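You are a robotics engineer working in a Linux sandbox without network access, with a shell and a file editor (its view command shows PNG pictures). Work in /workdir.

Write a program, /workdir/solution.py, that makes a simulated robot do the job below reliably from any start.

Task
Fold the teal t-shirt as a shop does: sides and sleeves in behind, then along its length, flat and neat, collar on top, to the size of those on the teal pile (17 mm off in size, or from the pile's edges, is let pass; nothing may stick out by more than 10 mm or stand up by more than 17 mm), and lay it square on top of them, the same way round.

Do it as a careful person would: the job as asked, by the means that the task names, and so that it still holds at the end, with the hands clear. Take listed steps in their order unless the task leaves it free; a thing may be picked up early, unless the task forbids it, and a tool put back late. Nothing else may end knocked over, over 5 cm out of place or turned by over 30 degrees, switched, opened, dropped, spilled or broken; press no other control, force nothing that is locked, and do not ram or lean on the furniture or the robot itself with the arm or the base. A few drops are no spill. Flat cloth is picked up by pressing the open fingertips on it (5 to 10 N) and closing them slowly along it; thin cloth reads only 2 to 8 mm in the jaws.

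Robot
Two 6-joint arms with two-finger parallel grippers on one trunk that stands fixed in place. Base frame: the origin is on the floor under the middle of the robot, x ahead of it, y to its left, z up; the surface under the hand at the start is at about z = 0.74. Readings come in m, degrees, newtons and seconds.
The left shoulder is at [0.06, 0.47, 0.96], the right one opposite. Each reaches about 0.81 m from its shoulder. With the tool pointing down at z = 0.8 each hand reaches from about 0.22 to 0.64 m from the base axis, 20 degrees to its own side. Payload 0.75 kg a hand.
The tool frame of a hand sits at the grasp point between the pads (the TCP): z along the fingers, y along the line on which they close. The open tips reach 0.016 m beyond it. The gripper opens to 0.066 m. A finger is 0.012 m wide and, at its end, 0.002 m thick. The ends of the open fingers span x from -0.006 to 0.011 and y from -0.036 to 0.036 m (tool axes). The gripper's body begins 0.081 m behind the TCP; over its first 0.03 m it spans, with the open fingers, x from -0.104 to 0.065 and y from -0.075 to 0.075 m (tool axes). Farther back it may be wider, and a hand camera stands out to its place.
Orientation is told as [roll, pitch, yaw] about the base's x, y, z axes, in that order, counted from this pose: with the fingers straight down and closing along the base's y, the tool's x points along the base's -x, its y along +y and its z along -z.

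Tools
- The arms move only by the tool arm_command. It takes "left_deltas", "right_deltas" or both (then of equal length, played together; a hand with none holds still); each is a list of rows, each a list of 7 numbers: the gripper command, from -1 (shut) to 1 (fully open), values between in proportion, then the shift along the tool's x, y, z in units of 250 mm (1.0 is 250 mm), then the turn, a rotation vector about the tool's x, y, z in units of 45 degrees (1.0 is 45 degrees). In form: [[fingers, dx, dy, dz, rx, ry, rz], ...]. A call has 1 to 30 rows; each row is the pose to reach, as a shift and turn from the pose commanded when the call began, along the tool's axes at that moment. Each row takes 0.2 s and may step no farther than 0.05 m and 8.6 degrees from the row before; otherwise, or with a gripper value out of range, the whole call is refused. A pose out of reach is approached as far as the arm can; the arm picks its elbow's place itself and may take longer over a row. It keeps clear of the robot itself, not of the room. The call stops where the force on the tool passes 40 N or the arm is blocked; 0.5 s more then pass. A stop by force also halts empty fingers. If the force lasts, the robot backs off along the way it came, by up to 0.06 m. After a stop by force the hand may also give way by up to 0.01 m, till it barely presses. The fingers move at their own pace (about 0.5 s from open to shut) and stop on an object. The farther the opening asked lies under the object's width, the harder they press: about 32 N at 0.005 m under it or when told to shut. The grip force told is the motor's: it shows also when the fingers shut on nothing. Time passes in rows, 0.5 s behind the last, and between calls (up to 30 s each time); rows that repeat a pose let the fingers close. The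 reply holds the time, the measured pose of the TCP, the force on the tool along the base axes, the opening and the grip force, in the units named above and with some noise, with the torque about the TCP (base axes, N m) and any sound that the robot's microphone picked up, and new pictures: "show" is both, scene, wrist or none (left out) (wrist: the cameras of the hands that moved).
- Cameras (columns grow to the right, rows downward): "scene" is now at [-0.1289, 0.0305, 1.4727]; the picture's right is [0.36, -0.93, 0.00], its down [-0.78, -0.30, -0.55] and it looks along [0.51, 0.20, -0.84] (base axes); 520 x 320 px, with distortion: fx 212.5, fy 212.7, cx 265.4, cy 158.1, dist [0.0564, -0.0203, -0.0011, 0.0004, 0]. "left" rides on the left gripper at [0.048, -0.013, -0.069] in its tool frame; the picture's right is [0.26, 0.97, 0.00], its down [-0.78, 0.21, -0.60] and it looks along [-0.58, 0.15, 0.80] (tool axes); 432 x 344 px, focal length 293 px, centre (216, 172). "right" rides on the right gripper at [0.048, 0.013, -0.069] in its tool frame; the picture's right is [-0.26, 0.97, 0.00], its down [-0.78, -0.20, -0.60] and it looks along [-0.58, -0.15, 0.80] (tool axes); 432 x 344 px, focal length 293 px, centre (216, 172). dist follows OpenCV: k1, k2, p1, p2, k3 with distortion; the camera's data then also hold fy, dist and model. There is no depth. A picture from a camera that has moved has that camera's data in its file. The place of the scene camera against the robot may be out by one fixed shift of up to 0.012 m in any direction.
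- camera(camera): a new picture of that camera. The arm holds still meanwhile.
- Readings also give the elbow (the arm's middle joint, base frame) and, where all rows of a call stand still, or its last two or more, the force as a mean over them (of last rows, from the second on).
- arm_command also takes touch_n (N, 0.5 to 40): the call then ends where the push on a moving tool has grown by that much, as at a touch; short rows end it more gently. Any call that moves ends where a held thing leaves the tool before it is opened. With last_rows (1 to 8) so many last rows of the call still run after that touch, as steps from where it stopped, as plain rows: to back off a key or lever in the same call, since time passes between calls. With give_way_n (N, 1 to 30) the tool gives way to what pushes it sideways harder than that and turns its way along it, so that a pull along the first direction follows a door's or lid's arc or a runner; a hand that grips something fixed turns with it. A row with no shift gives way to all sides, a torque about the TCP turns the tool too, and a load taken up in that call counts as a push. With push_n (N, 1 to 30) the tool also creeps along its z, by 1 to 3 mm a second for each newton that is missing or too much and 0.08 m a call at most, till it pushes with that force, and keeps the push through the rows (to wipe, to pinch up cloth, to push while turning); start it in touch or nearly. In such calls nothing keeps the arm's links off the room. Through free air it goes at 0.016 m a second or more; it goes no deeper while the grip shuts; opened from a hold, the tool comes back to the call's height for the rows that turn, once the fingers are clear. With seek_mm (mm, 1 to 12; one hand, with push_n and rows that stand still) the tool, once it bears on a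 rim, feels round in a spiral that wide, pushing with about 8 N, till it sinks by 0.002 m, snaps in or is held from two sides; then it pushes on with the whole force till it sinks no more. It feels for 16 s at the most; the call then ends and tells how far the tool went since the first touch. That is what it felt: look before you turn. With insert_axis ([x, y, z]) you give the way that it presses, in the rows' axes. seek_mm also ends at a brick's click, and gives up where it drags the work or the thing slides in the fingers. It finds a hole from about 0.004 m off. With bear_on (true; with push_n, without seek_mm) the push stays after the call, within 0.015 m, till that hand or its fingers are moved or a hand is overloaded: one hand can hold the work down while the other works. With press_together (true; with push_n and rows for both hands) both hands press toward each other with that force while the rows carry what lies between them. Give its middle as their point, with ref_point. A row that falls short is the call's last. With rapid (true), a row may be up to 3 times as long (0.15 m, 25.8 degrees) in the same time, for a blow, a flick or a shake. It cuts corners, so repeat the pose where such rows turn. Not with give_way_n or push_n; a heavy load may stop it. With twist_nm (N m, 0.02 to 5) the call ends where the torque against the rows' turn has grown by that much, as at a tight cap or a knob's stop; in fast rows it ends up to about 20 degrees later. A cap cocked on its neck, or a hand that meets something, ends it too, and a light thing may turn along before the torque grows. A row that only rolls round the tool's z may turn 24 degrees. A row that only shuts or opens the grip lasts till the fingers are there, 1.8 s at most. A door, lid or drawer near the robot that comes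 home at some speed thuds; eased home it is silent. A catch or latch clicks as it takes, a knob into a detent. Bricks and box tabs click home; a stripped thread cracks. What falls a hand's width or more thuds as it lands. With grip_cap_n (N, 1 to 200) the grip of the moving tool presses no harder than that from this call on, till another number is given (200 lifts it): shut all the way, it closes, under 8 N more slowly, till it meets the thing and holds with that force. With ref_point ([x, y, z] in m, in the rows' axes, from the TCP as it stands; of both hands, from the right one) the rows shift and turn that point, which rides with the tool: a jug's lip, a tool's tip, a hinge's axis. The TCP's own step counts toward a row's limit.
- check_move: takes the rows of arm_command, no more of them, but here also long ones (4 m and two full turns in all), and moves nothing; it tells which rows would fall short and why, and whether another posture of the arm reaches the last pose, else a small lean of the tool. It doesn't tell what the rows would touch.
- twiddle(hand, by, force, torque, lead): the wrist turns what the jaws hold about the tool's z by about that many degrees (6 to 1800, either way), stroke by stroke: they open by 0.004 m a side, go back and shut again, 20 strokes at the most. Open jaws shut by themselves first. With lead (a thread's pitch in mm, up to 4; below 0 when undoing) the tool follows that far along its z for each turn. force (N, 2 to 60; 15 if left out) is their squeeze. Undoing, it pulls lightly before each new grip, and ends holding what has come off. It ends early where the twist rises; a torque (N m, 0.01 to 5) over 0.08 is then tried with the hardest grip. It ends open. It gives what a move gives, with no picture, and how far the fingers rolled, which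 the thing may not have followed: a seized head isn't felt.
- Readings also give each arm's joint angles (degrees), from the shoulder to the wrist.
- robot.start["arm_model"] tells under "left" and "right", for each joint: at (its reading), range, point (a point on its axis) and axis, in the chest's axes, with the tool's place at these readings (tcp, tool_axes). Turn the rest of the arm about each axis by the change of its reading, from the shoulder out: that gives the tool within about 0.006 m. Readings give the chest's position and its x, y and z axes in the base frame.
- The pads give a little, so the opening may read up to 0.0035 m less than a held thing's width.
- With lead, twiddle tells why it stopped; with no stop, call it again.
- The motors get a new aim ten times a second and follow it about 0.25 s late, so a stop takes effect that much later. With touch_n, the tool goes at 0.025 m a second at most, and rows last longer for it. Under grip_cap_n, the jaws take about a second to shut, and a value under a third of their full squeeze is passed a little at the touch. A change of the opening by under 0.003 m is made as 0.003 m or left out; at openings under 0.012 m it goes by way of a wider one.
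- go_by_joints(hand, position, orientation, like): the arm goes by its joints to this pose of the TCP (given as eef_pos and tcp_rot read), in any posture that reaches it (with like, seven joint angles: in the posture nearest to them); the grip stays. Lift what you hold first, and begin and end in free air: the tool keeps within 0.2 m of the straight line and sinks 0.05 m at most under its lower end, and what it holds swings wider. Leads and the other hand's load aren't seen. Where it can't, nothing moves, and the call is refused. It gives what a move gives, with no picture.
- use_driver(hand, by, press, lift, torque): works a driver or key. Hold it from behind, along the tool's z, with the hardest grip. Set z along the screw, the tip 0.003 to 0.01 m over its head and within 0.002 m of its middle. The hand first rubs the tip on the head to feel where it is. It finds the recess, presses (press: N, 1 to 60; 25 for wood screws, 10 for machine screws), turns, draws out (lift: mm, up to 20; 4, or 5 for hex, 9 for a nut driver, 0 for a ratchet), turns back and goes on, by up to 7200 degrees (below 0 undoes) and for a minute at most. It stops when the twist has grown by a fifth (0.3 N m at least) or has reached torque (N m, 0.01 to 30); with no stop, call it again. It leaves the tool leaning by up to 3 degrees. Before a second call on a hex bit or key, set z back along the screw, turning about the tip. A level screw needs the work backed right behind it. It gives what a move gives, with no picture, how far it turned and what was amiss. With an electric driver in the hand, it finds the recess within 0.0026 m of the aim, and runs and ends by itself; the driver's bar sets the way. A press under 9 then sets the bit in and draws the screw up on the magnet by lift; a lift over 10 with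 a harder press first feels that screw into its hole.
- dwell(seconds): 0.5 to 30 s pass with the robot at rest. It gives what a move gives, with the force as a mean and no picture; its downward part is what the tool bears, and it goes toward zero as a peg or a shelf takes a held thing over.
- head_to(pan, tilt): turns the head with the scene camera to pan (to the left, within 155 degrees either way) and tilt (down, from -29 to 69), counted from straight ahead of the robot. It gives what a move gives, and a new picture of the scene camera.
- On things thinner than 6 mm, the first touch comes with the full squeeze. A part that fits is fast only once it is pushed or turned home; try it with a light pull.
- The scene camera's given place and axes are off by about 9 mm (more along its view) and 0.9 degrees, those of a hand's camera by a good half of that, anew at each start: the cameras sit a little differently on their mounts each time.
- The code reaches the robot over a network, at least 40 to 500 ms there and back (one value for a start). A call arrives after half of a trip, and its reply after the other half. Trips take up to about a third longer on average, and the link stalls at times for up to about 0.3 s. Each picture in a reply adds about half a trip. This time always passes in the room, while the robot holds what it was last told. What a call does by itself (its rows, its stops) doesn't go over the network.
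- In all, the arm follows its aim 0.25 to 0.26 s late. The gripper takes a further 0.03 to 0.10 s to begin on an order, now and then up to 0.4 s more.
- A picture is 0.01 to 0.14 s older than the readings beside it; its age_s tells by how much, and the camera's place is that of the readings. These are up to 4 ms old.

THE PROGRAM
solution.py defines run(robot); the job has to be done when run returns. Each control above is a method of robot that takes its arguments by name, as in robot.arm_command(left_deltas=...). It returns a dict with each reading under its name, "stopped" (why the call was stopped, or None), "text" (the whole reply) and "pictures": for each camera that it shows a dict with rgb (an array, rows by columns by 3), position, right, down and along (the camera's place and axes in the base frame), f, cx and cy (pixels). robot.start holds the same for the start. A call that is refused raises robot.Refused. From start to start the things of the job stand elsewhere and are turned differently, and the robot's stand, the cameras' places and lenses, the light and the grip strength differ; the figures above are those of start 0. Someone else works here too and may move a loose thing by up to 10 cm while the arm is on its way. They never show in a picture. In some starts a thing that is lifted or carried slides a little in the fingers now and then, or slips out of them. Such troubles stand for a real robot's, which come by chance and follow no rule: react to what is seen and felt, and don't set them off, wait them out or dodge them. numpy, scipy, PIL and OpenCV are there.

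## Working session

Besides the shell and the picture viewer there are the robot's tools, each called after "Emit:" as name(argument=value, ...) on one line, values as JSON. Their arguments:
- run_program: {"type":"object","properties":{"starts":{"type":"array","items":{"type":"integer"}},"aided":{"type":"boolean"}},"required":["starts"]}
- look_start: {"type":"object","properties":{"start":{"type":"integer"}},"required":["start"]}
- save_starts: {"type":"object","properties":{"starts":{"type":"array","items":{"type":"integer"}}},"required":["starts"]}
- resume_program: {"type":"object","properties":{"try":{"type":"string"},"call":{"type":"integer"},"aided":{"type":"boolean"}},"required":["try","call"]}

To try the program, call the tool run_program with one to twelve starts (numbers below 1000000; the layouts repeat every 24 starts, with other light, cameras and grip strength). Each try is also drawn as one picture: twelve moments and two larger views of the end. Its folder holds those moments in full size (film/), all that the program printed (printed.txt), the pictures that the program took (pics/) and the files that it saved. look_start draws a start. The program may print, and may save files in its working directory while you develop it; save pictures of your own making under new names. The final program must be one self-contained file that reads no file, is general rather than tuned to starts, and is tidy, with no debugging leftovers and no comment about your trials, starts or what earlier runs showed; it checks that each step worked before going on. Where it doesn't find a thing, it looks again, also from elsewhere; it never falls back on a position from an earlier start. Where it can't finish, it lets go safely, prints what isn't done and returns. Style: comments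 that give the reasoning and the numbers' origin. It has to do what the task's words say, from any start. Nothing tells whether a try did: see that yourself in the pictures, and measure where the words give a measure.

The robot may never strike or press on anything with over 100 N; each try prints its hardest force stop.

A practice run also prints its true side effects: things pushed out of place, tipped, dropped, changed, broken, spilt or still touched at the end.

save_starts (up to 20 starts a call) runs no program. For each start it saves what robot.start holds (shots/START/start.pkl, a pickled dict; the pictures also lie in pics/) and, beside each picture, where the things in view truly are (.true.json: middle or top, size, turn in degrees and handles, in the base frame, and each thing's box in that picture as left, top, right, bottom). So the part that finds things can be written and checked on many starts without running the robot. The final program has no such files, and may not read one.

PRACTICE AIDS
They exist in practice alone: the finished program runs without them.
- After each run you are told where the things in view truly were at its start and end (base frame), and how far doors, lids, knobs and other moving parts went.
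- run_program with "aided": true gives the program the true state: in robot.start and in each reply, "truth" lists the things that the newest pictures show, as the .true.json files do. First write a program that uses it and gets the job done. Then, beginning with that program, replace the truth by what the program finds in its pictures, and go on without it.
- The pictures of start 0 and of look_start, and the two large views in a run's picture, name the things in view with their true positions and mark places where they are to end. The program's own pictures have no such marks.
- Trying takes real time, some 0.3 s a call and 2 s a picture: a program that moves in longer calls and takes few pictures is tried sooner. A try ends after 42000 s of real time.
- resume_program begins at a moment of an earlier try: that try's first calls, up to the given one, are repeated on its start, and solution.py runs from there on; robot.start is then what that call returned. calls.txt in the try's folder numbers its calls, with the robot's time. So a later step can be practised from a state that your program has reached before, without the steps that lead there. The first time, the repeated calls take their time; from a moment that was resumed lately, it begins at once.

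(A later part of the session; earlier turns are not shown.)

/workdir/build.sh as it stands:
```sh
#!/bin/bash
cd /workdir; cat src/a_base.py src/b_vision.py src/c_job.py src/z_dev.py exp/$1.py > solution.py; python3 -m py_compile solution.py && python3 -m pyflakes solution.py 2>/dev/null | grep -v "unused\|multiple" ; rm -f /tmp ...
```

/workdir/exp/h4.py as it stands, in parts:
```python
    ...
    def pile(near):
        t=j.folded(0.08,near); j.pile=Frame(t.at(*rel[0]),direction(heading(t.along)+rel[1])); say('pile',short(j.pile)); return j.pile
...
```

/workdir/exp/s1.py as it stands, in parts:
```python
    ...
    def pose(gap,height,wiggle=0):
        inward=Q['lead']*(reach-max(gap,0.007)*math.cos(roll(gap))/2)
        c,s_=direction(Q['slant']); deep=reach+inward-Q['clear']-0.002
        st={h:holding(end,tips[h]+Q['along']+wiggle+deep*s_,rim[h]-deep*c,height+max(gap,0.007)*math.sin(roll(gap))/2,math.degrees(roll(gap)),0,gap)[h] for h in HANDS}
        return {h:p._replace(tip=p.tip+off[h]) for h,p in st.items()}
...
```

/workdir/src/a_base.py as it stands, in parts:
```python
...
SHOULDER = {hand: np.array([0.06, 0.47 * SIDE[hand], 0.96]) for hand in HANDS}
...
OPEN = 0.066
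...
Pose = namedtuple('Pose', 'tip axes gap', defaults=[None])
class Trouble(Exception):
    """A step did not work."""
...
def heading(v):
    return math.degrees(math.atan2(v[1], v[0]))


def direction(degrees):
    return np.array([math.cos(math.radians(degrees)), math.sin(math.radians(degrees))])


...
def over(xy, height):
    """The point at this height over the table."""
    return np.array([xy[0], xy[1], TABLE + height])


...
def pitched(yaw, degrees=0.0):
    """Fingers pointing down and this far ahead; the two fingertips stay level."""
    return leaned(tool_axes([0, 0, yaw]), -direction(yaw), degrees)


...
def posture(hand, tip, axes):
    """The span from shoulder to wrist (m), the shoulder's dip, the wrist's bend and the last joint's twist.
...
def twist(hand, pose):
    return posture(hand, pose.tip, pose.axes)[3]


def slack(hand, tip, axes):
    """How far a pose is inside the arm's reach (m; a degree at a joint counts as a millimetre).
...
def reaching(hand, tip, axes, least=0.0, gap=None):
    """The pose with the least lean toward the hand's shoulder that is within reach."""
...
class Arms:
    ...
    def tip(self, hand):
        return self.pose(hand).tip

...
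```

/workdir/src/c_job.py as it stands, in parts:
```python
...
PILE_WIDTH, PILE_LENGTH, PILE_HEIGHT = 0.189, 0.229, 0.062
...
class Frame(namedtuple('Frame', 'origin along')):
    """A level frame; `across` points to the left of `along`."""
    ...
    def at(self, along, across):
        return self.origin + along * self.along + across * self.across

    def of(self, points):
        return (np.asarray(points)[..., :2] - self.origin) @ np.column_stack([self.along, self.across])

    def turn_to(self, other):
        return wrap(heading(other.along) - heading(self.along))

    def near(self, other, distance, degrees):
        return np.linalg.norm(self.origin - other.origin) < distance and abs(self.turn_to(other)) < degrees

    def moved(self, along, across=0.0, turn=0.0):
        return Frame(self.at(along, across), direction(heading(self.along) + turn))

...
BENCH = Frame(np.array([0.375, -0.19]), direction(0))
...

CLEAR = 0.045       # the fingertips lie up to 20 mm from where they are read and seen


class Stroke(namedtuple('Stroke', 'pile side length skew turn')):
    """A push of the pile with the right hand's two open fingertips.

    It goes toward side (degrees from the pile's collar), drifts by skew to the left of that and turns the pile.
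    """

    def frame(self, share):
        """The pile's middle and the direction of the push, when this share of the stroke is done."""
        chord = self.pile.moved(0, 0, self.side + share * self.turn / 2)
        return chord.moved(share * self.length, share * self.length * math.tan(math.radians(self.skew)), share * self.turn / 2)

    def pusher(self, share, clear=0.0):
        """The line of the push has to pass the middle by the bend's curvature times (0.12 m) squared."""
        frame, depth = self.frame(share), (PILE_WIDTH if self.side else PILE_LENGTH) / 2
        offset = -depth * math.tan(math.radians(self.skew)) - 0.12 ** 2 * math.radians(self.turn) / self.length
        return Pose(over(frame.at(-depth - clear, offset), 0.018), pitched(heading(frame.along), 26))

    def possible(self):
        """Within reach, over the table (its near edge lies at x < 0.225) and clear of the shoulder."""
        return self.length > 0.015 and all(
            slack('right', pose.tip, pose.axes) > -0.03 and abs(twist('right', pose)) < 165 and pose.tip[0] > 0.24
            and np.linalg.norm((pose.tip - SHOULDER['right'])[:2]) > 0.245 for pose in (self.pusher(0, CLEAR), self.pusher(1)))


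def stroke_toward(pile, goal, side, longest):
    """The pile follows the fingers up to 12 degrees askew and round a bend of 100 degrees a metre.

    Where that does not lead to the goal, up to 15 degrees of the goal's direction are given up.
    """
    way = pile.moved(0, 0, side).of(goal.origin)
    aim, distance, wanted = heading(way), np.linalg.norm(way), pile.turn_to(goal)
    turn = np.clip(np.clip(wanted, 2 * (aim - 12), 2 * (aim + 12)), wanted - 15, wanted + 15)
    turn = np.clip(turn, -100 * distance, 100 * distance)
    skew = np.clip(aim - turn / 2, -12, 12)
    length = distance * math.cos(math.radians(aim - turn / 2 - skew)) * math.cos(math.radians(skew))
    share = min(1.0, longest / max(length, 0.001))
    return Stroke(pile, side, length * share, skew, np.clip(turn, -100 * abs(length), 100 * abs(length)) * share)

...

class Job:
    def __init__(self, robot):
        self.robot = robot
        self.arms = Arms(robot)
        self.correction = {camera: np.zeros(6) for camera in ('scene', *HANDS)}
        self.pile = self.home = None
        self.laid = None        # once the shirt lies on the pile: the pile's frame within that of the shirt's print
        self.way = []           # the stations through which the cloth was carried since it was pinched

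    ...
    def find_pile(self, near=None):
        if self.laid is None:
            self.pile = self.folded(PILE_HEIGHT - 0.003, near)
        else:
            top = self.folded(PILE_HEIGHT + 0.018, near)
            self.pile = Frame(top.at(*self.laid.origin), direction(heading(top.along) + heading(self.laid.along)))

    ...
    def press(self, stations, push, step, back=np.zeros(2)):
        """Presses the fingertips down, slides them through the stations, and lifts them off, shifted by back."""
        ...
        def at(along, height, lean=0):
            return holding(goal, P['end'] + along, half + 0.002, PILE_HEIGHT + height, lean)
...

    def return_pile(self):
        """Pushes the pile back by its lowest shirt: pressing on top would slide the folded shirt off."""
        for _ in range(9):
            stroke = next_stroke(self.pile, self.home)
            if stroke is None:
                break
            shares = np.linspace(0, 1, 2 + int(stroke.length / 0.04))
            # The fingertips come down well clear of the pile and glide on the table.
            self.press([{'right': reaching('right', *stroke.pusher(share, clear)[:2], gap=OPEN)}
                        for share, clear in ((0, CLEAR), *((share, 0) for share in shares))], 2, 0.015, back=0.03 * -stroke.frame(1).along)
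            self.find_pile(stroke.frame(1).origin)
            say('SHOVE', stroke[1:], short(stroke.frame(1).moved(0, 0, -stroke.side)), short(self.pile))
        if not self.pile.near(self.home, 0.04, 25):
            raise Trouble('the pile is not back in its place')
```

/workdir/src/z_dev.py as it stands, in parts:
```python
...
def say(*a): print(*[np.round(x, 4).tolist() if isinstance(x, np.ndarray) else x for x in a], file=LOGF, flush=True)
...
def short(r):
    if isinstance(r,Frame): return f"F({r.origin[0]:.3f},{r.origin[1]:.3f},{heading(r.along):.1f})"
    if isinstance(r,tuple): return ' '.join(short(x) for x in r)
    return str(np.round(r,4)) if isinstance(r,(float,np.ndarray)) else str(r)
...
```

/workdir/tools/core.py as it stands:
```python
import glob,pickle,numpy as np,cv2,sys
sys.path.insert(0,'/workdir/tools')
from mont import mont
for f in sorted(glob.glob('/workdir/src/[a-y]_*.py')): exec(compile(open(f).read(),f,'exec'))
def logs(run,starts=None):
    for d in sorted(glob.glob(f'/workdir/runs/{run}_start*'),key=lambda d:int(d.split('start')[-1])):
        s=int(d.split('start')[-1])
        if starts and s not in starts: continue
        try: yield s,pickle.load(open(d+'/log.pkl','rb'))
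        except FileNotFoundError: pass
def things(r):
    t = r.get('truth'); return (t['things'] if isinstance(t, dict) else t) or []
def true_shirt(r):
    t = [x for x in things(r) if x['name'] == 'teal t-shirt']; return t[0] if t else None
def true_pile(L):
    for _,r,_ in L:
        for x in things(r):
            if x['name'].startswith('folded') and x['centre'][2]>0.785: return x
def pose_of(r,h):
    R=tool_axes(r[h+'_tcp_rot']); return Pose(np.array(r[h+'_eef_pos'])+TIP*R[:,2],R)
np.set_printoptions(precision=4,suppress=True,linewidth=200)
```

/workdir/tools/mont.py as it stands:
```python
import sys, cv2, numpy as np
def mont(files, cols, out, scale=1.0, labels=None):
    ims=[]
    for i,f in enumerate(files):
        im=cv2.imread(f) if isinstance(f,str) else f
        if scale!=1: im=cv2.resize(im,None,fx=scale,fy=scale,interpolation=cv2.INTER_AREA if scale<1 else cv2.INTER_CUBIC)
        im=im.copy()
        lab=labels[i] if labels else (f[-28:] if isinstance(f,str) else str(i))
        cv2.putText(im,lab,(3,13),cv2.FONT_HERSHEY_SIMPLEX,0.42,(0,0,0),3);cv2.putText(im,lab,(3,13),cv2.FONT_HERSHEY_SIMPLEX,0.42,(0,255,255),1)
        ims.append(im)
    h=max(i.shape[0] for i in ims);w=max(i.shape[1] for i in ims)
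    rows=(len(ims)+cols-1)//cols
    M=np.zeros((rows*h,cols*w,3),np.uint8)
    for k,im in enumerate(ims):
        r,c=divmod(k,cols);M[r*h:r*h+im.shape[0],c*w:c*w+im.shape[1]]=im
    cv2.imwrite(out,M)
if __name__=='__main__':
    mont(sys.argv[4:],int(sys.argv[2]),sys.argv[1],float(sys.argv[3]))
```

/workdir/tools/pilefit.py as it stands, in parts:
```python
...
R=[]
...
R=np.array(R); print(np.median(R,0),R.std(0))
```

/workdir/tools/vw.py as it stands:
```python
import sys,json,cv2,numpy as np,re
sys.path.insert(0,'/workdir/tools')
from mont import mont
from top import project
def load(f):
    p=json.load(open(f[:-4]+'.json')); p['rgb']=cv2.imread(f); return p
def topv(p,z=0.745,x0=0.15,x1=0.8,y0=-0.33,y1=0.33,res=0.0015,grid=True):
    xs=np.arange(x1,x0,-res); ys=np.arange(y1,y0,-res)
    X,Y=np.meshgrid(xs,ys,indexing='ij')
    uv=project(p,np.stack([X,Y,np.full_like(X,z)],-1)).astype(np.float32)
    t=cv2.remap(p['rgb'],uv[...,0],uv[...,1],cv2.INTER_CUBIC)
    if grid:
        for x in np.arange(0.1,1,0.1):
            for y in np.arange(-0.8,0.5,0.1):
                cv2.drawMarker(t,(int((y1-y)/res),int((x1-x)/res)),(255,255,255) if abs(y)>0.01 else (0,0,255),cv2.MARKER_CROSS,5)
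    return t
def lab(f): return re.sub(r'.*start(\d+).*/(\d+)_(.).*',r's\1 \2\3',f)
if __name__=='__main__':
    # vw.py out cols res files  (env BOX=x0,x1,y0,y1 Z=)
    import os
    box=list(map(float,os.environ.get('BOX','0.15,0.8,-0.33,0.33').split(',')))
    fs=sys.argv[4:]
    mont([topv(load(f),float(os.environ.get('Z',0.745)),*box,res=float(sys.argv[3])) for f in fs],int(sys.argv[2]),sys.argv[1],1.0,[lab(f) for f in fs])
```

View /tmp/a.png

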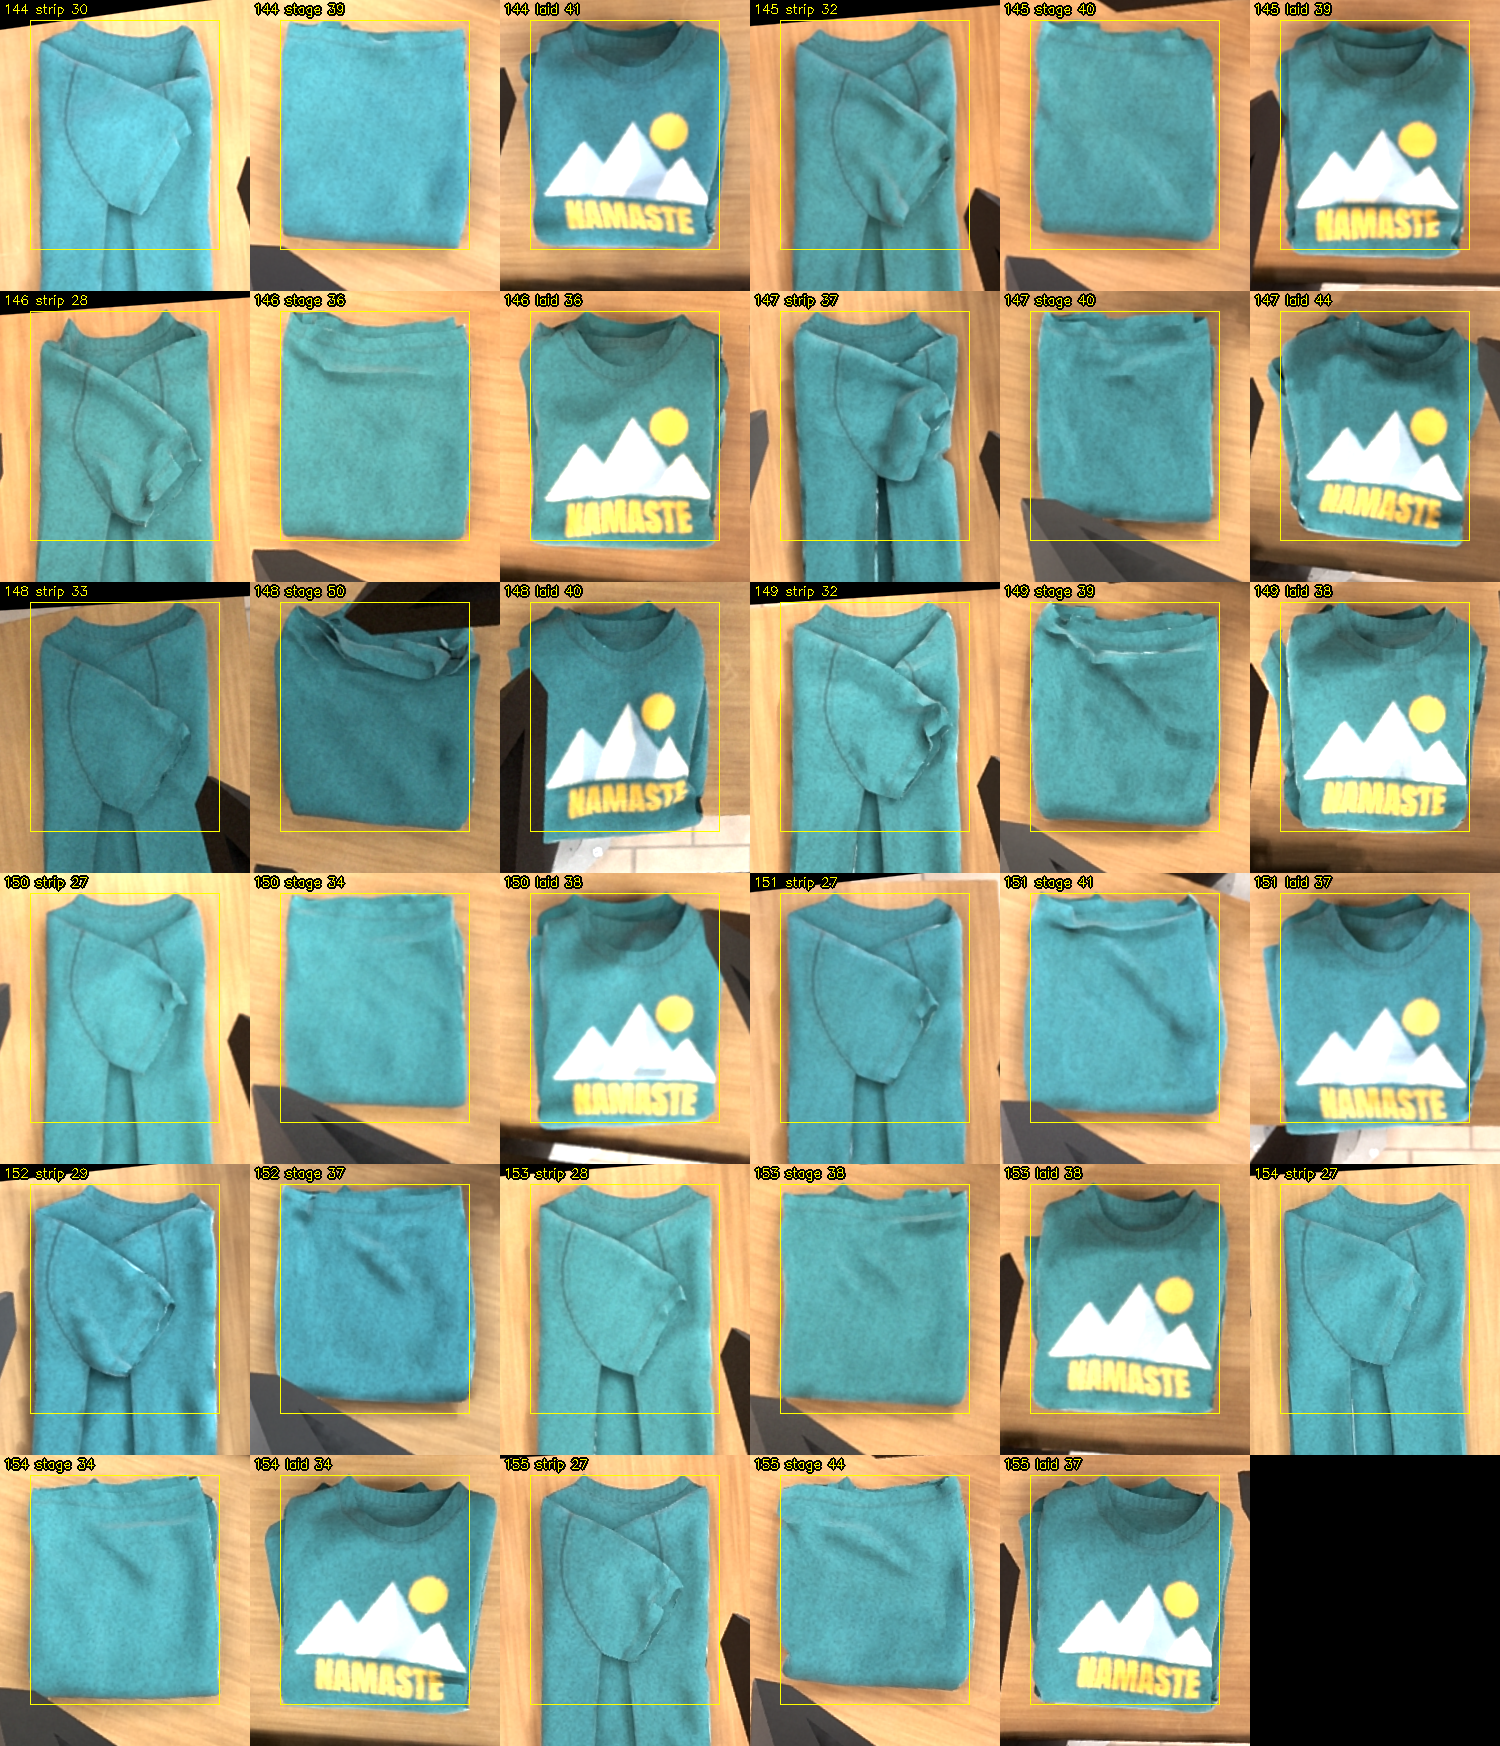

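```bash
cd /workdir && cp -r src src_old69 && python3 - <<'EOF'
import re
s=open('src/c_job.py').read()
a=s.index("CLEAR = 0.045"); b=s.index("class Job:")
new='''CLEAR = 0.045       # the fingertips lie up to 20 mm from where they are read and seen


class Stroke(namedtuple('Stroke', 'pile side length skew bend')):
    """A push of the pile with the right hand's two open fingertips.

    It goes toward side (degrees from the pile's collar), drifts by skew to the left of that and
    turns the pile by bend (degrees a metre).
    """

    def frame(self, gone):
        """The pile's middle and the direction of the push, when the stroke has gone this far."""
        turn = self.bend * gone
        return self.pile.moved(0, 0, self.side + turn / 2).moved(gone, gone * math.tan(math.radians(self.skew)), turn / 2)

    def end(self):
        return self.frame(self.length).moved(0, 0, -self.side)

    def pusher(self, gone, clear=0.0):
        """To bend the pile's way, the push has to pass its middle by the curvature times its half depth squared."""
        frame, depth = self.frame(gone), (PILE_WIDTH if self.side else PILE_LENGTH) / 2
        offset = -depth * math.tan(math.radians(self.skew)) - depth ** 2 * math.radians(self.bend)
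        return Pose(over(frame.at(-depth - clear, offset), 0.018), pitched(heading(frame.along), 26))

    def possible(self):
        """Within reach, over the table (its near edge lies at x < 0.225) and clear of the shoulder."""
        start, *touching = self.pusher(0, CLEAR), self.pusher(0), self.pusher(self.length)
        return (all(slack('right', pose.tip, pose.axes) > -0.025 for pose in touching)
                and all(pose.tip[0] > 0.24 and np.linalg.norm((pose.tip - SHOULDER['right'])[:2]) > 0.245
                        and abs(twist('right', pose)) < 165 for pose in (start, *touching)))


def way_home(pile, home, most=3):
    """The best of the ways of up to so many strokes that bring the pile home: its cost and its strokes.

    The cost is the miss in metres, with 30 degrees as 4 cm, and a little for each stroke and its bend.
    The pile stays on the fingers up to 10 degrees askew and round a bend of 200 degrees a metre.
    """
    ways = [(math.hypot(np.linalg.norm(pile.origin - home.origin), pile.turn_to(home) * 0.04 / 30), [])]
    for side in (-90, 0, 90) if most else ():
        way = pile.moved(0, 0, side).of(home.origin)
        for length in way[0] * np.array([1, 0.6, 0.3] if most > 1 else [1]):
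            for bend in (0, -100, 100, -200, 200) if length > 0.02 else ():
                stroke = Stroke(pile, side, length, np.clip(heading(way) - bend * length / 2, -10, 10), bend)
                if abs(bend * length) < 40 and stroke.possible():
                    cost, rest = way_home(stroke.end(), home, most - 1)
                    ways.append((cost + 0.004 + 0.003 * (bend / 200) ** 2, [stroke, *rest]))
    return min(ways, key=lambda way: way[0])


'''
s=s[:a]+new+s[b:]
a=s.index("    def return_pile(self):")
s=s[:a]+'''    def return_pile(self):
        """Pushes the pile back by its lowest shirt: pressing on top would slide the folded shirt off."""
        for _ in range(9):
            strokes = way_home(self.pile, self.home)[1]
            if not strokes or self.pile.near(self.home, 0.02, 12):
                break
            stroke = strokes[0]._replace(length=min(strokes[0].length, 0.2))
            # The fingertips come down well clear of the pile and glide on the table.
            poses = [stroke.pusher(0, CLEAR), *map(stroke.pusher, np.linspace(0, stroke.length, 2 + int(stroke.length / 0.04)))]
            self.press([{'right': reaching('right', pose.tip, pose.axes, gap=OPEN)} for pose in poses], 2, 0.015,
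                       back=-0.03 * stroke.frame(stroke.length).along)
            self.find_pile(stroke.end().origin)
            say('SHOVE', np.array(stroke[1:]), short(stroke.pile), short(stroke.end()), short(self.pile))
        if not self.pile.near(self.home, 0.04, 25):
            raise Trouble('the pile is not back in its place')
'''
open('src/c_job.py','w').write(s)
EOF
cat > tools/w1.py <<'EOF'
exec(open('/workdir/tools/core.py').read())
import time
rng=np.random.default_rng(0)
H=[(0.45,-0.39,-4),(0.5,-0.49,-1),(0.357,-0.59,-27),(0.54,-0.53,12),(0.473,-0.405,33),(0.427,-0.647,-22),(0.325,-0.515,20),(0.545,-0.595,-29),(0.4,-0.423,-29),(0.579,-0.627,-22),(0.392,-0.64,13),(0.354,-0.384,8),(0.442,-0.524,16),(0.475,-0.495,-30),
(0.536,-0.45,-33),(0.62,-0.53,-33),(0.62,-0.53,33),(0.28,-0.45,-33),(0.28,-0.45,33),(0.47,-0.39,-33)]
def sim(home,noise,v=False):
    n=lambda s:noise*rng.normal()*s
    p=Frame(BENCH.origin+[n(0.008),n(0.01)],direction(heading(BENCH.along)+n(4))); k=0
    for k in range(9):
        seen=p.moved(n(0.003),n(0.004),n(1.5))
        t=time.time(); c,S=way_home(seen,home)
        if not S or seen.near(home,0.02,12): break
        s=S[0]._replace(length=min(S[0].length,0.2))
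        if v: print('     ',np.round(s[1:],3),np.round(s.end().origin,3),round(heading(s.end().along)),round(c,3),len(S),round(time.time()-t,1),[np.round(posture('right',*q[:2]),2).tolist() for q in (s.pusher(0,CLEAR),s.pusher(s.length))])
        L=max(0,s.length+n(0.009))
        p=Stroke(p,s.side,L,s.skew*(1-noise*rng.uniform(0,0.6))+n(2),s.bend*(1-noise*rng.uniform(0,0.4))+n(30)).end()
    return np.linalg.norm(p.origin-home.origin),abs(p.turn_to(home)),k,home.of(p.origin)
N=int(sys.argv[1])
for x,y,h in H:
    home=Frame(np.array([x,y]),direction(h)); r0=sim(home,0,len(sys.argv)>2); R=np.array([sim(home,1)[:3] for _ in range(N)] or [r0[:3]])
    print((x,y,h),'ideal',np.round(1000*r0[3]),round(r0[1]),r0[2],'| mean',round(1000*R[:,0].mean()),round(R[:,1].mean()),round(R[:,2].mean(),1),'max',round(1000*R[:,0].max()),round(R[:,1].max()),'fail',np.mean((R[:,0]>0.045)|(R[:,1]>27)).round(2),flush=True)
EOF
time timeout 500 python3 tools/w1.py 0 v
```

```text
      [-90.     0.12  10.   100.  ] [ 0.409 -0.307] 12 0.021 3 0.3 [[0.59, 65.24, 97.69, 152.03], [0.44, 36.82, 63.86, 142.14]]
      [   0.       0.023  -10.    -100.   ] [ 0.432 -0.307] 10 0.016 2 0.1 [[0.18, 10.05, 19.54, 151.23], [0.23, 14.57, 15.53, 131.23]]
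      [ -90.       0.085    6.638 -100.   ] [ 0.45 -0.39] 1 0.012 1 0.1 [[0.52, 48.92, 76.06, 137.94], [0.47, 41.63, 66.99, 135.83]]
(0.45, -0.39, -4) ideal [ 0. -0.] 5 3 | mean 0 5 3.0 max 0 5 fail 0.0
      [-90.     0.09  10.   200.  ] [ 0.405 -0.276] 18 0.022 3 0.3 [[0.58, 62.7, 95.4, 153.85], [0.43, 35.78, 62.64, 142.09]]
      [-90.      0.07   -0.943 200.   ] [ 0.433 -0.34 ] 32 0.015 2 0.3 [[0.47, 41.7, 69.28, 141.7], [0.37, 28.28, 48.76, 131.71]]
      [ -90.       0.163    8.331 -200.   ] [ 0.5  -0.49] -1 0.008 1 0.1 [[0.43, 35.34, 56.68, 129.37], [0.49, 43.9, 64.96, 124.96]]
(0.5, -0.49, -1) ideal [ 0. -0.] 0 3 | mean 0 0 3.0 max 0 0 fail 0.0
      [-90.      0.12   -2.577   0.   ] [ 0.37 -0.31] 0 0.017 2 0.2 [[0.61, 77.11, 108.84, 146.19], [0.47, 40.92, 70.29, 147.37]]
      [ -90.     0.2   10.  -100. ] [ 0.37  -0.513] -20 0.013 1 0.2 [[0.5, 45.7, 76.02, 148.88], [0.4, 31.42, 58.73, 145.45]]
      [ -90.       0.077   10.    -100.   ] [ 0.351 -0.589] -28 0.011 1 0.1 [[0.43, 35.16, 63.64, 146.96], [0.38, 29.55, 55.64, 143.27]]
(0.357, -0.59, -27) ideal [-6. -1.] 1 3 | mean 6 1 3.0 max 6 1 fail 0.0
      [-90.      0.102  10.    100.   ] [ 0.402 -0.29 ] 10 0.015 3 0.3 [[0.59, 65.24, 97.69, 152.03], [0.45, 38.79, 66.72, 143.82]]
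      [-90.    0.2  10.    0. ] [ 0.472 -0.481] 10 0.01 2 0.5 [[0.5, 45.09, 73.69, 143.45], [0.4, 31.93, 51.89, 128.39]]
      [-90.      0.061  10.    100.   ] [ 0.496 -0.537] 16 0.01 2 0.2 [[0.4, 31.89, 54.11, 133.07], [0.37, 28.04, 43.08, 121.87]]
      [   0.       0.044   -4.715 -100.   ] [ 0.54 -0.53] 12 0.005 1 0.0 [[0.21, 12.82, 18.64, -138.47], [0.28, 18.69, 11.44, -108.9]]
(0.54, -0.53, 12) ideal [-0.  0.] 0 4 | mean 0 0 4.0 max 0 0 fail 0.0
      [-90.      0.129  10.    200.   ] [ 0.426 -0.311] 26 0.016 3 0.3 [[0.58, 62.7, 95.4, 153.85], [0.39, 30.76, 54.34, 136.65]]
      [-90.      0.032   0.698   0.   ] [ 0.44  -0.339] 26 0.009 2 0.1 [[0.45, 38.68, 62.72, 133.81], [0.42, 34.56, 55.81, 129.56]]
      [-90.      0.074  -2.991 100.   ] [ 0.473 -0.405] 33 0.005 1 0.1 [[0.43, 35.66, 58.84, 133.21], [0.37, 28.39, 44.24, 123.02]]
(0.473, -0.405, 33) ideal [-0. -0.] 0 3 | mean 0 0 3.0 max 0 0 fail 0.0
      [-90.      0.137  -0.363 100.   ] [ 0.391 -0.326] 14 0.015 2 0.2 [[0.6, 68.91, 101.05, 149.79], [0.42, 34.55, 60.94, 141.43]]
      [ -90.       0.2      8.796 -100.   ] [ 0.434 -0.524] -6 0.01 1 0.2 [[0.46, 39.95, 67.19, 141.38], [0.42, 34.0, 57.05, 133.72]]
      [ -90.       0.123    9.051 -100.   ] [ 0.427 -0.648] -19 0.009 1 0.1 [[0.44, 36.65, 61.26, 136.05], [0.43, 35.24, 56.13, 128.49]]
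(0.427, -0.647, -22) ideal [ 0. -1.] 3 3 | mean 1 3 3.0 max 1 3 fail 0.0
      [ -90.       0.098   -3.871 -100.   ] [ 0.36  -0.287] -10 0.019 2 0.2 [[0.61, 79.43, 110.8, 144.1], [0.51, 47.14, 78.3, 151.54]]
      [-90.    0.2 -10.  100. ] [ 0.326 -0.487] 10 0.015 1 0.2 [[0.54, 52.12, 84.27, 154.13], [0.29, 19.7, 43.47, 145.2]]
      [-90.      0.028 -10.    100.   ] [ 0.327 -0.515] 13 0.014 1 0.0 [[0.31, 21.91, 47.52, 147.29], [0.26, 17.46, 39.54, 144.31]]
(0.325, -0.515, 20) ideal [ 2. -0.] 7 3 | mean 2 7 3.0 max 2 7 fail 0.0
      [-90.    0.2  10.    0. ] [ 0.41 -0.39] 0 0.023 2 0.3 [[0.59, 68.49, 100.66, 150.02], [0.43, 35.35, 62.41, 142.85]]
      [-90.    0.2  10.    0. ] [ 0.446 -0.59 ] 0 0.023 2 0.4 [[0.46, 39.32, 67.51, 144.35], [0.38, 28.88, 47.5, 127.73]]
      [   0.       0.099    2.096 -100.   ] [ 0.545 -0.595] -10 0.03 1 0.1 [[0.17, 9.24, 18.33, -157.71], [0.29, 19.94, 1.8, -87.29]]
(0.545, -0.595, -29) ideal [-0. -0.] 19 3 | mean 0 19 3.0 max 0 19 fail 0.0
      [ -90.      0.14   10.   -200.  ] [ 0.365 -0.332] -28 0.019 3 0.3 [[0.61, 79.44, 110.95, 144.71], [0.5, 46.36, 79.07, 158.71]]
      [   0.       0.074  -10.    -100.   ] [ 0.421 -0.381] -35 0.012 2 0.2 [[0.31, 22.09, 40.97, 133.7], [0.33, 23.5, 36.97, 123.39]]
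      [-90.      0.046   6.263 100.   ] [ 0.4   -0.423] -31 0.007 1 0.0 [[0.56, 57.14, 90.56, 159.14], [0.47, 41.09, 72.75, 155.76]]
(0.4, -0.423, -29) ideal [-0.  0.] 2 3 | mean 0 2 3.0 max 0 2 fail 0.0
      [-90.    0.2  10.    0. ] [ 0.41 -0.39] 0 0.019 2 0.3 [[0.59, 68.49, 100.66, 150.02], [0.43, 35.35, 62.41, 142.85]]
      [-90.    0.2  10.    0. ] [ 0.446 -0.59 ] 0 0.019 2 0.5 [[0.46, 39.32, 67.51, 144.35], [0.38, 28.88, 47.5, 127.73]]
      [-90.      0.037  10.    100.   ] [ 0.453 -0.627] 4 0.013 2 0.5 [[0.37, 28.42, 49.52, 132.84], [0.35, 26.08, 41.71, 124.51]]
      [   0.       0.125    8.743 -200.   ] [ 0.58  -0.627] -21 0.008 1 0.1 [[0.2, 11.81, 19.76, -142.69], [0.34, 24.99, 8.41, 49.88]]
(0.579, -0.627, -22) ideal [1. 0.] 1 4 | mean 1 1 4.0 max 1 1 fail 0.0
      [-90.      0.2     2.163   0.   ] [ 0.383 -0.39 ] 0 0.013 3 0.2 [[0.6, 72.45, 104.37, 148.01], [0.42, 33.91, 61.3, 144.42]]
      [-90.      0.15    2.163   0.   ] [ 0.388 -0.54 ] 0 0.013 2 0.3 [[0.45, 37.87, 66.38, 145.89], [0.35, 25.61, 47.59, 136.58]]
      [-90.      0.1    -2.837 100.   ] [ 0.392 -0.64 ] 10 0.009 1 0.1 [[0.36, 26.86, 50.88, 140.03], [0.29, 19.75, 33.66, 128.55]]
(0.392, -0.64, 13) ideal [-0. -0.] 3 3 | mean 0 3 3.0 max 0 3 fail 0.0
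      [-90.      0.116  -6.178   0.   ] [ 0.362 -0.306] 0 0.01 2 0.2 [[0.61, 79.44, 111.03, 145.06], [0.47, 41.19, 70.66, 147.59]]
      [-90.      0.078 -10.    100.   ] [ 0.354 -0.385] 8 0.006 1 0.1 [[0.5, 45.66, 76.14, 149.46], [0.38, 29.83, 56.56, 144.74]]
(0.354, -0.384, 8) ideal [-0. -1.] 0 2 | mean 1 0 2.0 max 1 0 fail 0.0
      [-90.    0.2  10.    0. ] [ 0.41 -0.39] 0 0.013 2 0.3 [[0.59, 68.49, 100.66, 150.02], [0.43, 35.35, 62.41, 142.85]]
      [-90.      0.134   6.624 100.   ] [ 0.441 -0.521] 13 0.009 1 0.2 [[0.45, 38.33, 66.73, 145.39], [0.34, 24.6, 43.03, 130.67]]
(0.442, -0.524, 16) ideal [0. 3.] 3 2 | mean 3 3 2.0 max 3 3 fail 0.0
      [ -90.       0.183   10.    -200.   ] [ 0.348 -0.374] -37 0.025 3 0.3 [[0.61, 79.44, 110.95, 144.71], [0.48, 42.03, 74.95, 161.57]]
      [   0.       0.052   -1.862 -200.   ] [ 0.386 -0.41 ] -47 0.018 2 0.0 [[0.31, 21.76, 42.48, 137.32], [0.33, 23.96, 41.37, 129.41]]
      [  0.      0.123  -2.787 100.   ] [ 0.475 -0.495] -35 0.011 1 0.1 [[0.27, 18.22, 39.56, 142.07], [0.25, 15.78, 21.23, 127.2]]
(0.475, -0.495, -30) ideal [-0.  0.] 5 3 | mean 0 5 3.0 max 0 5 fail 0.0
      [ -90.     0.2   10.  -100. ] [ 0.375 -0.393] -20 0.016 3 0.4 [[0.6, 73.52, 105.38, 147.54], [0.46, 39.08, 69.72, 152.48]]
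(0.536, -0.45, -33) ideal [-166.  -40.] 13 1 | mean 171 13 1.0 max 171 13 fail 1.0
      [-90.      0.102  10.    200.   ] [ 0.411 -0.287] 20 0.02 3 0.4 [[0.58, 62.7, 95.4, 153.85], [0.42, 34.11, 60.03, 140.45]]
      [ -90.      0.18   10.   -200.  ] [ 0.45  -0.466] -16 0.013 2 0.7 [[0.5, 44.94, 70.67, 135.53], [0.49, 44.03, 70.58, 137.99]]
      [   0.       0.181    4.091 -100.   ] [ 0.62 -0.53] -34 0.006 1 0.1 [[0.17, 9.71, 19.46, 153.16], [0.4, 31.77, 26.5, 80.12]]
(0.62, -0.53, -33) ideal [-0. -0.] 1 3 | mean 0 1 3.0 max 0 1 fail 0.0
      [-90.    0.2  10.  100. ] [ 0.444 -0.381] 20 0.014 3 0.4 [[0.59, 65.24, 97.69, 152.03], [0.39, 30.16, 52.28, 133.86]]
      [-90.     0.06  10.     0.  ] [ 0.475 -0.434] 20 0.014 3 0.7 [[0.42, 34.1, 57.59, 134.67], [0.39, 31.08, 49.95, 126.74]]
      [  0.      0.103 -10.      0.   ] [ 0.578 -0.415] 20 0.01 2 1.4 [[0.17, 9.68, 16.71, -158.32], [0.31, 22.35, 9.5, -80.67]]
      [-90.      0.122  -6.096 100.   ] [ 0.62  -0.531] 32 0.006 1 0.1 [[0.51, 47.59, 65.18, 116.2], [0.46, 40.26, 45.02, 94.54]]
(0.62, -0.53, 33) ideal [-0. -1.] 1 4 | mean 1 1 4.0 max 1 1 fail 0.0
      [ -90.       0.078  -10.    -200.   ] [ 0.351 -0.265] -16 0.015 2 0.2 [[0.63, 79.42, 110.3, 142.07], [0.54, 52.6, 84.61, 153.39]]
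      [ -90.       0.197    4.46  -100.   ] [ 0.28 -0.45] -35 0.008 1 0.2 [[0.56, 57.4, 90.54, 157.53], [0.38, 29.03, 60.58, 161.34]]
(0.28, -0.45, -33) ideal [-0.  0.] 2 2 | mean 0 2 2.0 max 0 2 fail 0.0
      [ -90.       0.078  -10.    -200.   ] [ 0.351 -0.265] -16 0.054 2 0.2 [[0.63, 79.42, 110.3, 142.07], [0.54, 52.6, 84.61, 153.39]]
      [-90.      0.197 -10.    100.   ] [ 0.297 -0.458] 4 0.047 1 0.2 [[0.56, 56.69, 89.93, 158.26], [0.3, 20.96, 47.56, 150.53]]
(0.28, -0.45, 33) ideal [ 10. -15.] 29 2 | mean 18 29 2.0 max 18 29 fail 1.0
      [ -90.     0.2   10.  -100. ] [ 0.375 -0.393] -20 0.017 3 0.3 [[0.6, 73.52, 105.38, 147.54], [0.46, 39.08, 69.72, 152.48]]
      [ 90.      0.035 -10.    100.   ] [ 0.392 -0.361] -16 0.012 2 0.0 [[0.27, 18.32, 38.33, -139.66], [0.29, 19.54, 35.3, -131.5]]
      [   0.       0.083    4.63  -200.   ] [ 0.47 -0.39] -33 0.007 1 0.0 [[0.24, 14.93, 29.96, 137.68], [0.34, 24.93, 34.44, 115.61]]
(0.47, -0.39, -33) ideal [0. 0.] 0 3 | mean 0 0 3.0 max 0 0 fail 0.0
real	0m14.895s
user	0m15.023s
sys	0m0.040s
```

```bash
cd /workdir && python3 - <<'EOF'
exec(open('tools/core.py').read())
s,L=next(logs('065'))
m=L[0][1]['arm_model']['right']
print(m)
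# smallest spans and bends actually reached
rows=[]
for run in ('065',):
  for s,L in logs(run):
    for t,r,c in L:
        if c and 'right' in c:
            p=pose_of(r,'right'); q=posture('right',p.tip,p.axes); rows.append((q[0],q[2],r['right_joint angles'],t,s,np.round(1000*(p.tip-c['right'][0]))))
rows.sort(key=lambda r:r[0])
for r in rows[:8]: print(np.round(r[0],3),round(r[1]),*r[2:])
rows.sort(key=lambda r:r[1])
for r in rows[:8]: print(np.round(r[0],3),round(r[1]),*r[2:])
EOF
```

```text
{'at': [52.31, 18.27, 0.0, 74.95, 0.08, 88.12, 51.96], 'range': [[-175.0, 175.0], [-104.0, 70.0], [0.0, 0.0], [2.0, 178.0], [-175.0, 175.0], [-105.0, 126.0], [-175.0, 175.0]], 'point': [[0.06, -0.47, -0.0481], [0.06, -0.47, 0.0], [0.06, -0.47, 0.0], [0.1521, -0.3508, 0.2662], [0.2742, -0.1928, 0.255], [0.3352, -0.1138, 0.2493], [0.3336, -0.1157, 0.1446]], 'axis': [[0.0, 0.0, 1.0], [-0.7913, 0.6114, 0.0], [0.0, 0.0, 0.0], [-0.7913, 0.6114, 0.0], [0.6105, 0.79, -0.0562], [-0.7912, 0.6115, 0.0014], [-0.0154, -0.0177, -0.9997]], 'slides': [False, False, False, False, False, False, False], 'tcp': [0.3322, -0.1173, 0.0497], 'tool_axes': [[-0.9999, -0.005, 0.0147], [-0.0052, 0.9998, -0.0176], [-0.0146, -0.0176, -0.9997]]}
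0.189 14 [28.3, 3.8, 0.0, 154.9, -84.1, 14.1, 119.1] job.return_pile.shove right 145 [-0.  2. -1.]
0.196 14 [26.0, 12.5, 0.0, 153.5, -115.2, 14.3, 148.7] job.return_pile.shove right 145 [ 1.  2. -0.]
0.2 17 [26.1, 5.3, 0.0, 152.6, -75.7, 17.2, 118.2] job.return_pile.shove right 148 [ 0.  2. -2.]
0.203 17 [25.2, 8.4, 0.0, 152.0, -91.4, 17.4, 133.1] job.return_pile.shove right 148 [ 5.  6. 20.]
0.205 14 [24.1, 13.7, 0.0, 151.8, -116.0, 13.8, 147.9] job.return_pile.shove right 145 [ 1.  2. -1.]
0.214 11 [17.3, 14.0, 0.0, 149.9, -125.3, 10.8, 148.2] job.return_pile.shove right 145 [-0.  3. -1.]
0.216 3 [5.2, 9.2, 0.0, 149.4, -141.6, 3.2, 147.9] job.return_pile.shove.stand_back right 145 [  63.    0. -350.]
0.227 11 [11.1, 17.2, 0.0, 147.2, -125.5, 11.4, 149.1] job.return_pile.shove right 145 [ 46. -16. -37.]
0.216 3 [5.2, 9.2, 0.0, 149.4, -141.6, 3.2, 147.9] job.return_pile.shove.stand_back right 145 [  63.    0. -350.]
0.244 5 [5.3, 16.8, 0.0, 143.8, -151.3, 4.8, 157.9] job.return_pile.shove right 145 [-3.  4. -3.]
0.228 8 [11.2, 15.1, 0.0, 147.0, -134.5, 7.6, 148.6] job.return_pile.shove right 145 [-1.  5. -1.]
0.214 11 [17.3, 14.0, 0.0, 149.9, -125.3, 10.8, 148.2] job.return_pile.shove right 145 [-0.  3. -1.]
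0.227 11 [11.1, 17.2, 0.0, 147.2, -125.5, 11.4, 149.1] job.return_pile.shove right 145 [ 46. -16. -37.]
0.205 14 [24.1, 13.7, 0.0, 151.8, -116.0, 13.8, 147.9] job.return_pile.shove right 145 [ 1.  2. -1.]
0.189 14 [28.3, 3.8, 0.0, 154.9, -84.1, 14.1, 119.1] job.return_pile.shove right 145 [-0.  2. -1.]
0.196 14 [26.0, 12.5, 0.0, 153.5, -115.2, 14.3, 148.7] job.return_pile.shove right 145 [ 1.  2. -0.]
```

```bash
cd /workdir && cat tools/u1.py; cat tools/pics.py; ls runs/065_start145 runs/065_start145/film | head -40; grep -n "SHOVE" runs/065_start*/log.txt | cut -c1-200 | head -50
```

```text
import sys,pickle,glob,numpy as np
sys.path.insert(0,'/workdir/tools')
from core import *
for run in sys.argv[1:]:
  for d in sorted(glob.glob(f'/workdir/runs/{run}*')):
    L=pickle.load(open(d+'/log.pkl','rb')); print('==',d)
    for i,(tag,r,c) in enumerate(L):
        if 'shove' not in tag or 'stand_back' in tag: continue
        t=r.get('truth'); t=(t['things'] if isinstance(t,dict) else t) or []
        S=sorted([x for x in t if x['name'].startswith('fold')],key=lambda x:-x['centre'][2])
        if not S: continue
        f=Frame(np.array(S[0]['centre'][:2]),direction(S[0]['yaw']+90))
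        R=tool_axes(r['right_tcp_rot']); tip=np.array(r['right_eef_pos'])+TIP*R[:,2]
        fs=[tip+s*0.034*R[:,1] for s in (1,-1)]
        print(i,[(x['centre'][0],x['centre'][1],x['yaw']+90) for x in S],'fing',[np.round(1000*np.r_[f.of(p),p[2]-0.74]).astype(int).tolist() for p in fs],'yaw',r['right_tcp_rot'][2],r['right_contact_force'])
# pics.py out cols scale run cam tagregex[:k] [starts]   -> montage of pictures in log.pkl; cam 'top' = rectified scene
import sys,pickle,re,glob,os,cv2,numpy as np
sys.path.insert(0,'/workdir/tools')
from mont import mont
from vw import topv
out,cols,scale,run=sys.argv[1],int(sys.argv[2]),float(sys.argv[3]),sys.argv[4]
specs=sys.argv[5].split(',')
ds=sorted(glob.glob(f'/workdir/runs/{run}_start*'),key=lambda d:int(d.split('start')[-1]))
if len(sys.argv)>6: ds=[f'/workdir/runs/{run}_start{s}' for s in sys.argv[6].split(',')]
box=list(map(float,os.environ.get('BOX','0.18,0.72,-0.29,0.29').split(',')))
crop=os.environ.get('CROP')
ims=[];labs=[]
for d in ds:
    try: L=pickle.load(open(d+'/log.pkl','rb'))
    except Exception as e: continue
    v=open(d+'/log.txt').readline().split()[1:2]
    for sp in specs:
        cam,tag,*k=sp.split(':')
        c={'top':'scene','s':'scene','l':'left','r':'right','tl':'left','tr':'right'}[cam]
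        hits=[(t,r['pictures'][c]) for t,r,_ in L if re.search(tag,t) and c in (r.get('pictures') or {})]
        if k:
            try: hits=[hits[int(k[0])]]
            except IndexError: hits=[]
        if not hits and len(specs)>1 and ims: ims.append(np.zeros_like(ims[-1])); labs.append('')
        for t,p in hits:
            p=dict(p); p['rgb']=np.ascontiguousarray(p['rgb'][...,::-1])
            if cam[0]=='t': im=topv(p,float(os.environ.get('Z',0.745)),*box,res=0.002/scale)
            else:
                im=p['rgb']
                if crop: x0,y0,x1,y1=map(int,crop.split(',')); im=im[y0:y1,x0:x1]
                im=cv2.resize(im,None,fx=scale,fy=scale,interpolation=cv2.INTER_AREA if scale<1 else cv2.INTER_CUBIC)
            ims.append(im); labs.append(f"s{d.split('start')[-1]} v{''.join(v)} {t}")
mont(ims,cols,out,1.0,labs)
runs/065_start145:
calls.txt
film
film.png
log.pkl
log.txt
pics
printed.txt
solution.py
state.pkl

runs/065_start145/film:
00_0s.png
01_11s.png
02_48s.png
03_81s.png
04_108s.png
05_144s.png
06_166s.png
07_200s.png
08_241s.png
09_277s.png
10_325s.png
11_338s.png
runs/065_start144/log.txt:430:SHOVE -90 F(0.451,-0.391,-3.9) F(0.408,-0.394,-13.2)
runs/065_start145/log.txt:522:SHOVE -90 F(0.484,-0.444,-0.9) F(0.442,-0.449,-8.4)
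runs/065_start145/log.txt:545:SHOVE 0 F(0.505,-0.485,-1.0) F(0.437,-0.498,-152.4)
runs/065_start145/log.txt:553:SHOVE 90 F(0.506,-0.527,-122.6) F(0.515,-0.472,0.6)
runs/065_start146/log.txt:461:SHOVE -90 F(0.366,-0.430,-15.3) F(0.357,-0.428,-18.8)
runs/065_start146/log.txt:496:SHOVE -90 F(0.357,-0.593,-27.2) F(0.314,-0.570,-31.3)
runs/065_start147/log.txt:583:SHOVE -90 F(0.425,-0.440,13.1) F(0.418,-0.451,3.1)
runs/065_start147/log.txt:606:SHOVE -90 F(0.442,-0.524,16.0) F(0.436,-0.546,3.8)
runs/065_start147/log.txt:623:SHOVE 90 F(0.442,-0.524,13.2) F(0.437,-0.545,6.6)
runs/065_start147/log.txt:640:SHOVE 90 F(0.442,-0.524,15.5) F(0.437,-0.543,8.3)
runs/065_start147/log.txt:657:SHOVE 90 F(0.442,-0.524,16.0) F(0.437,-0.544,8.2)
runs/065_start147/log.txt:674:SHOVE 90 F(0.442,-0.524,16.0) F(0.437,-0.543,8.4)
runs/065_start148/log.txt:460:SHOVE -90 F(0.496,-0.429,10.4) F(0.449,-0.460,-19.7)
runs/065_start148/log.txt:471:SHOVE 0 F(0.553,-0.517,12.1) F(0.457,-0.469,-24.6)
runs/065_start149/log.txt:461:SHOVE -90 F(0.386,-0.442,10.1) F(0.401,-0.452,9.8)
runs/065_start149/log.txt:496:SHOVE -90 F(0.398,-0.652,13.8) F(0.427,-0.665,12.5)
runs/065_start150/log.txt:506:SHOVE -90 F(0.470,-0.400,32.9) F(0.462,-0.400,31.0)
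runs/065_start151/log.txt:464:SHOVE -90 F(0.406,-0.440,-12.0) F(0.392,-0.454,-16.7)
runs/065_start151/log.txt:490:SHOVE -90 F(0.410,-0.641,-22.4) F(0.388,-0.572,-24.1)
runs/065_start153/log.txt:464:SHOVE -90 F(0.462,-0.442,-19.3) F(0.363,-0.407,-32.0)
runs/065_start153/log.txt:505:SHOVE 0 F(0.544,-0.592,-29.9) F(0.564,-0.568,-30.0)
runs/065_start154/log.txt:464:SHOVE -90 F(0.399,-0.419,-29.8) F(0.353,-0.397,-37.0)
runs/065_start155/log.txt:508:SHOVE -90 F(0.353,-0.382,8.0) F(0.362,-0.382,6.6)
```

```bash
cd /workdir && python3 tools/pics.py /tmp/a.png 3 2.2 065 's:shove' 149,150,155 2>&1 | tail -3; python3 -c "
import cv2; print(cv2.imread('/tmp/a.png').shape)"; CROP=150,60,440,300 python3 tools/pics.py /tmp/a.png 3 2 065 's:shove r' 149,150,155,144
```

```text
(1408, 3432, 3)Traceback (most recent call last):
  File "/workdir/tools/pics.py", line 33, in <module>
    mont(ims,cols,out,1.0,labs)
    ~~~~^^^^^^^^^^^^^^^^^^^^^^^
  File "/workdir/tools/mont.py", line 11, in mont
    h=max(i.shape[0] for i in ims);w=max(i.shape[1] for i in ims)
ValueError: max() iterable argument is empty
```

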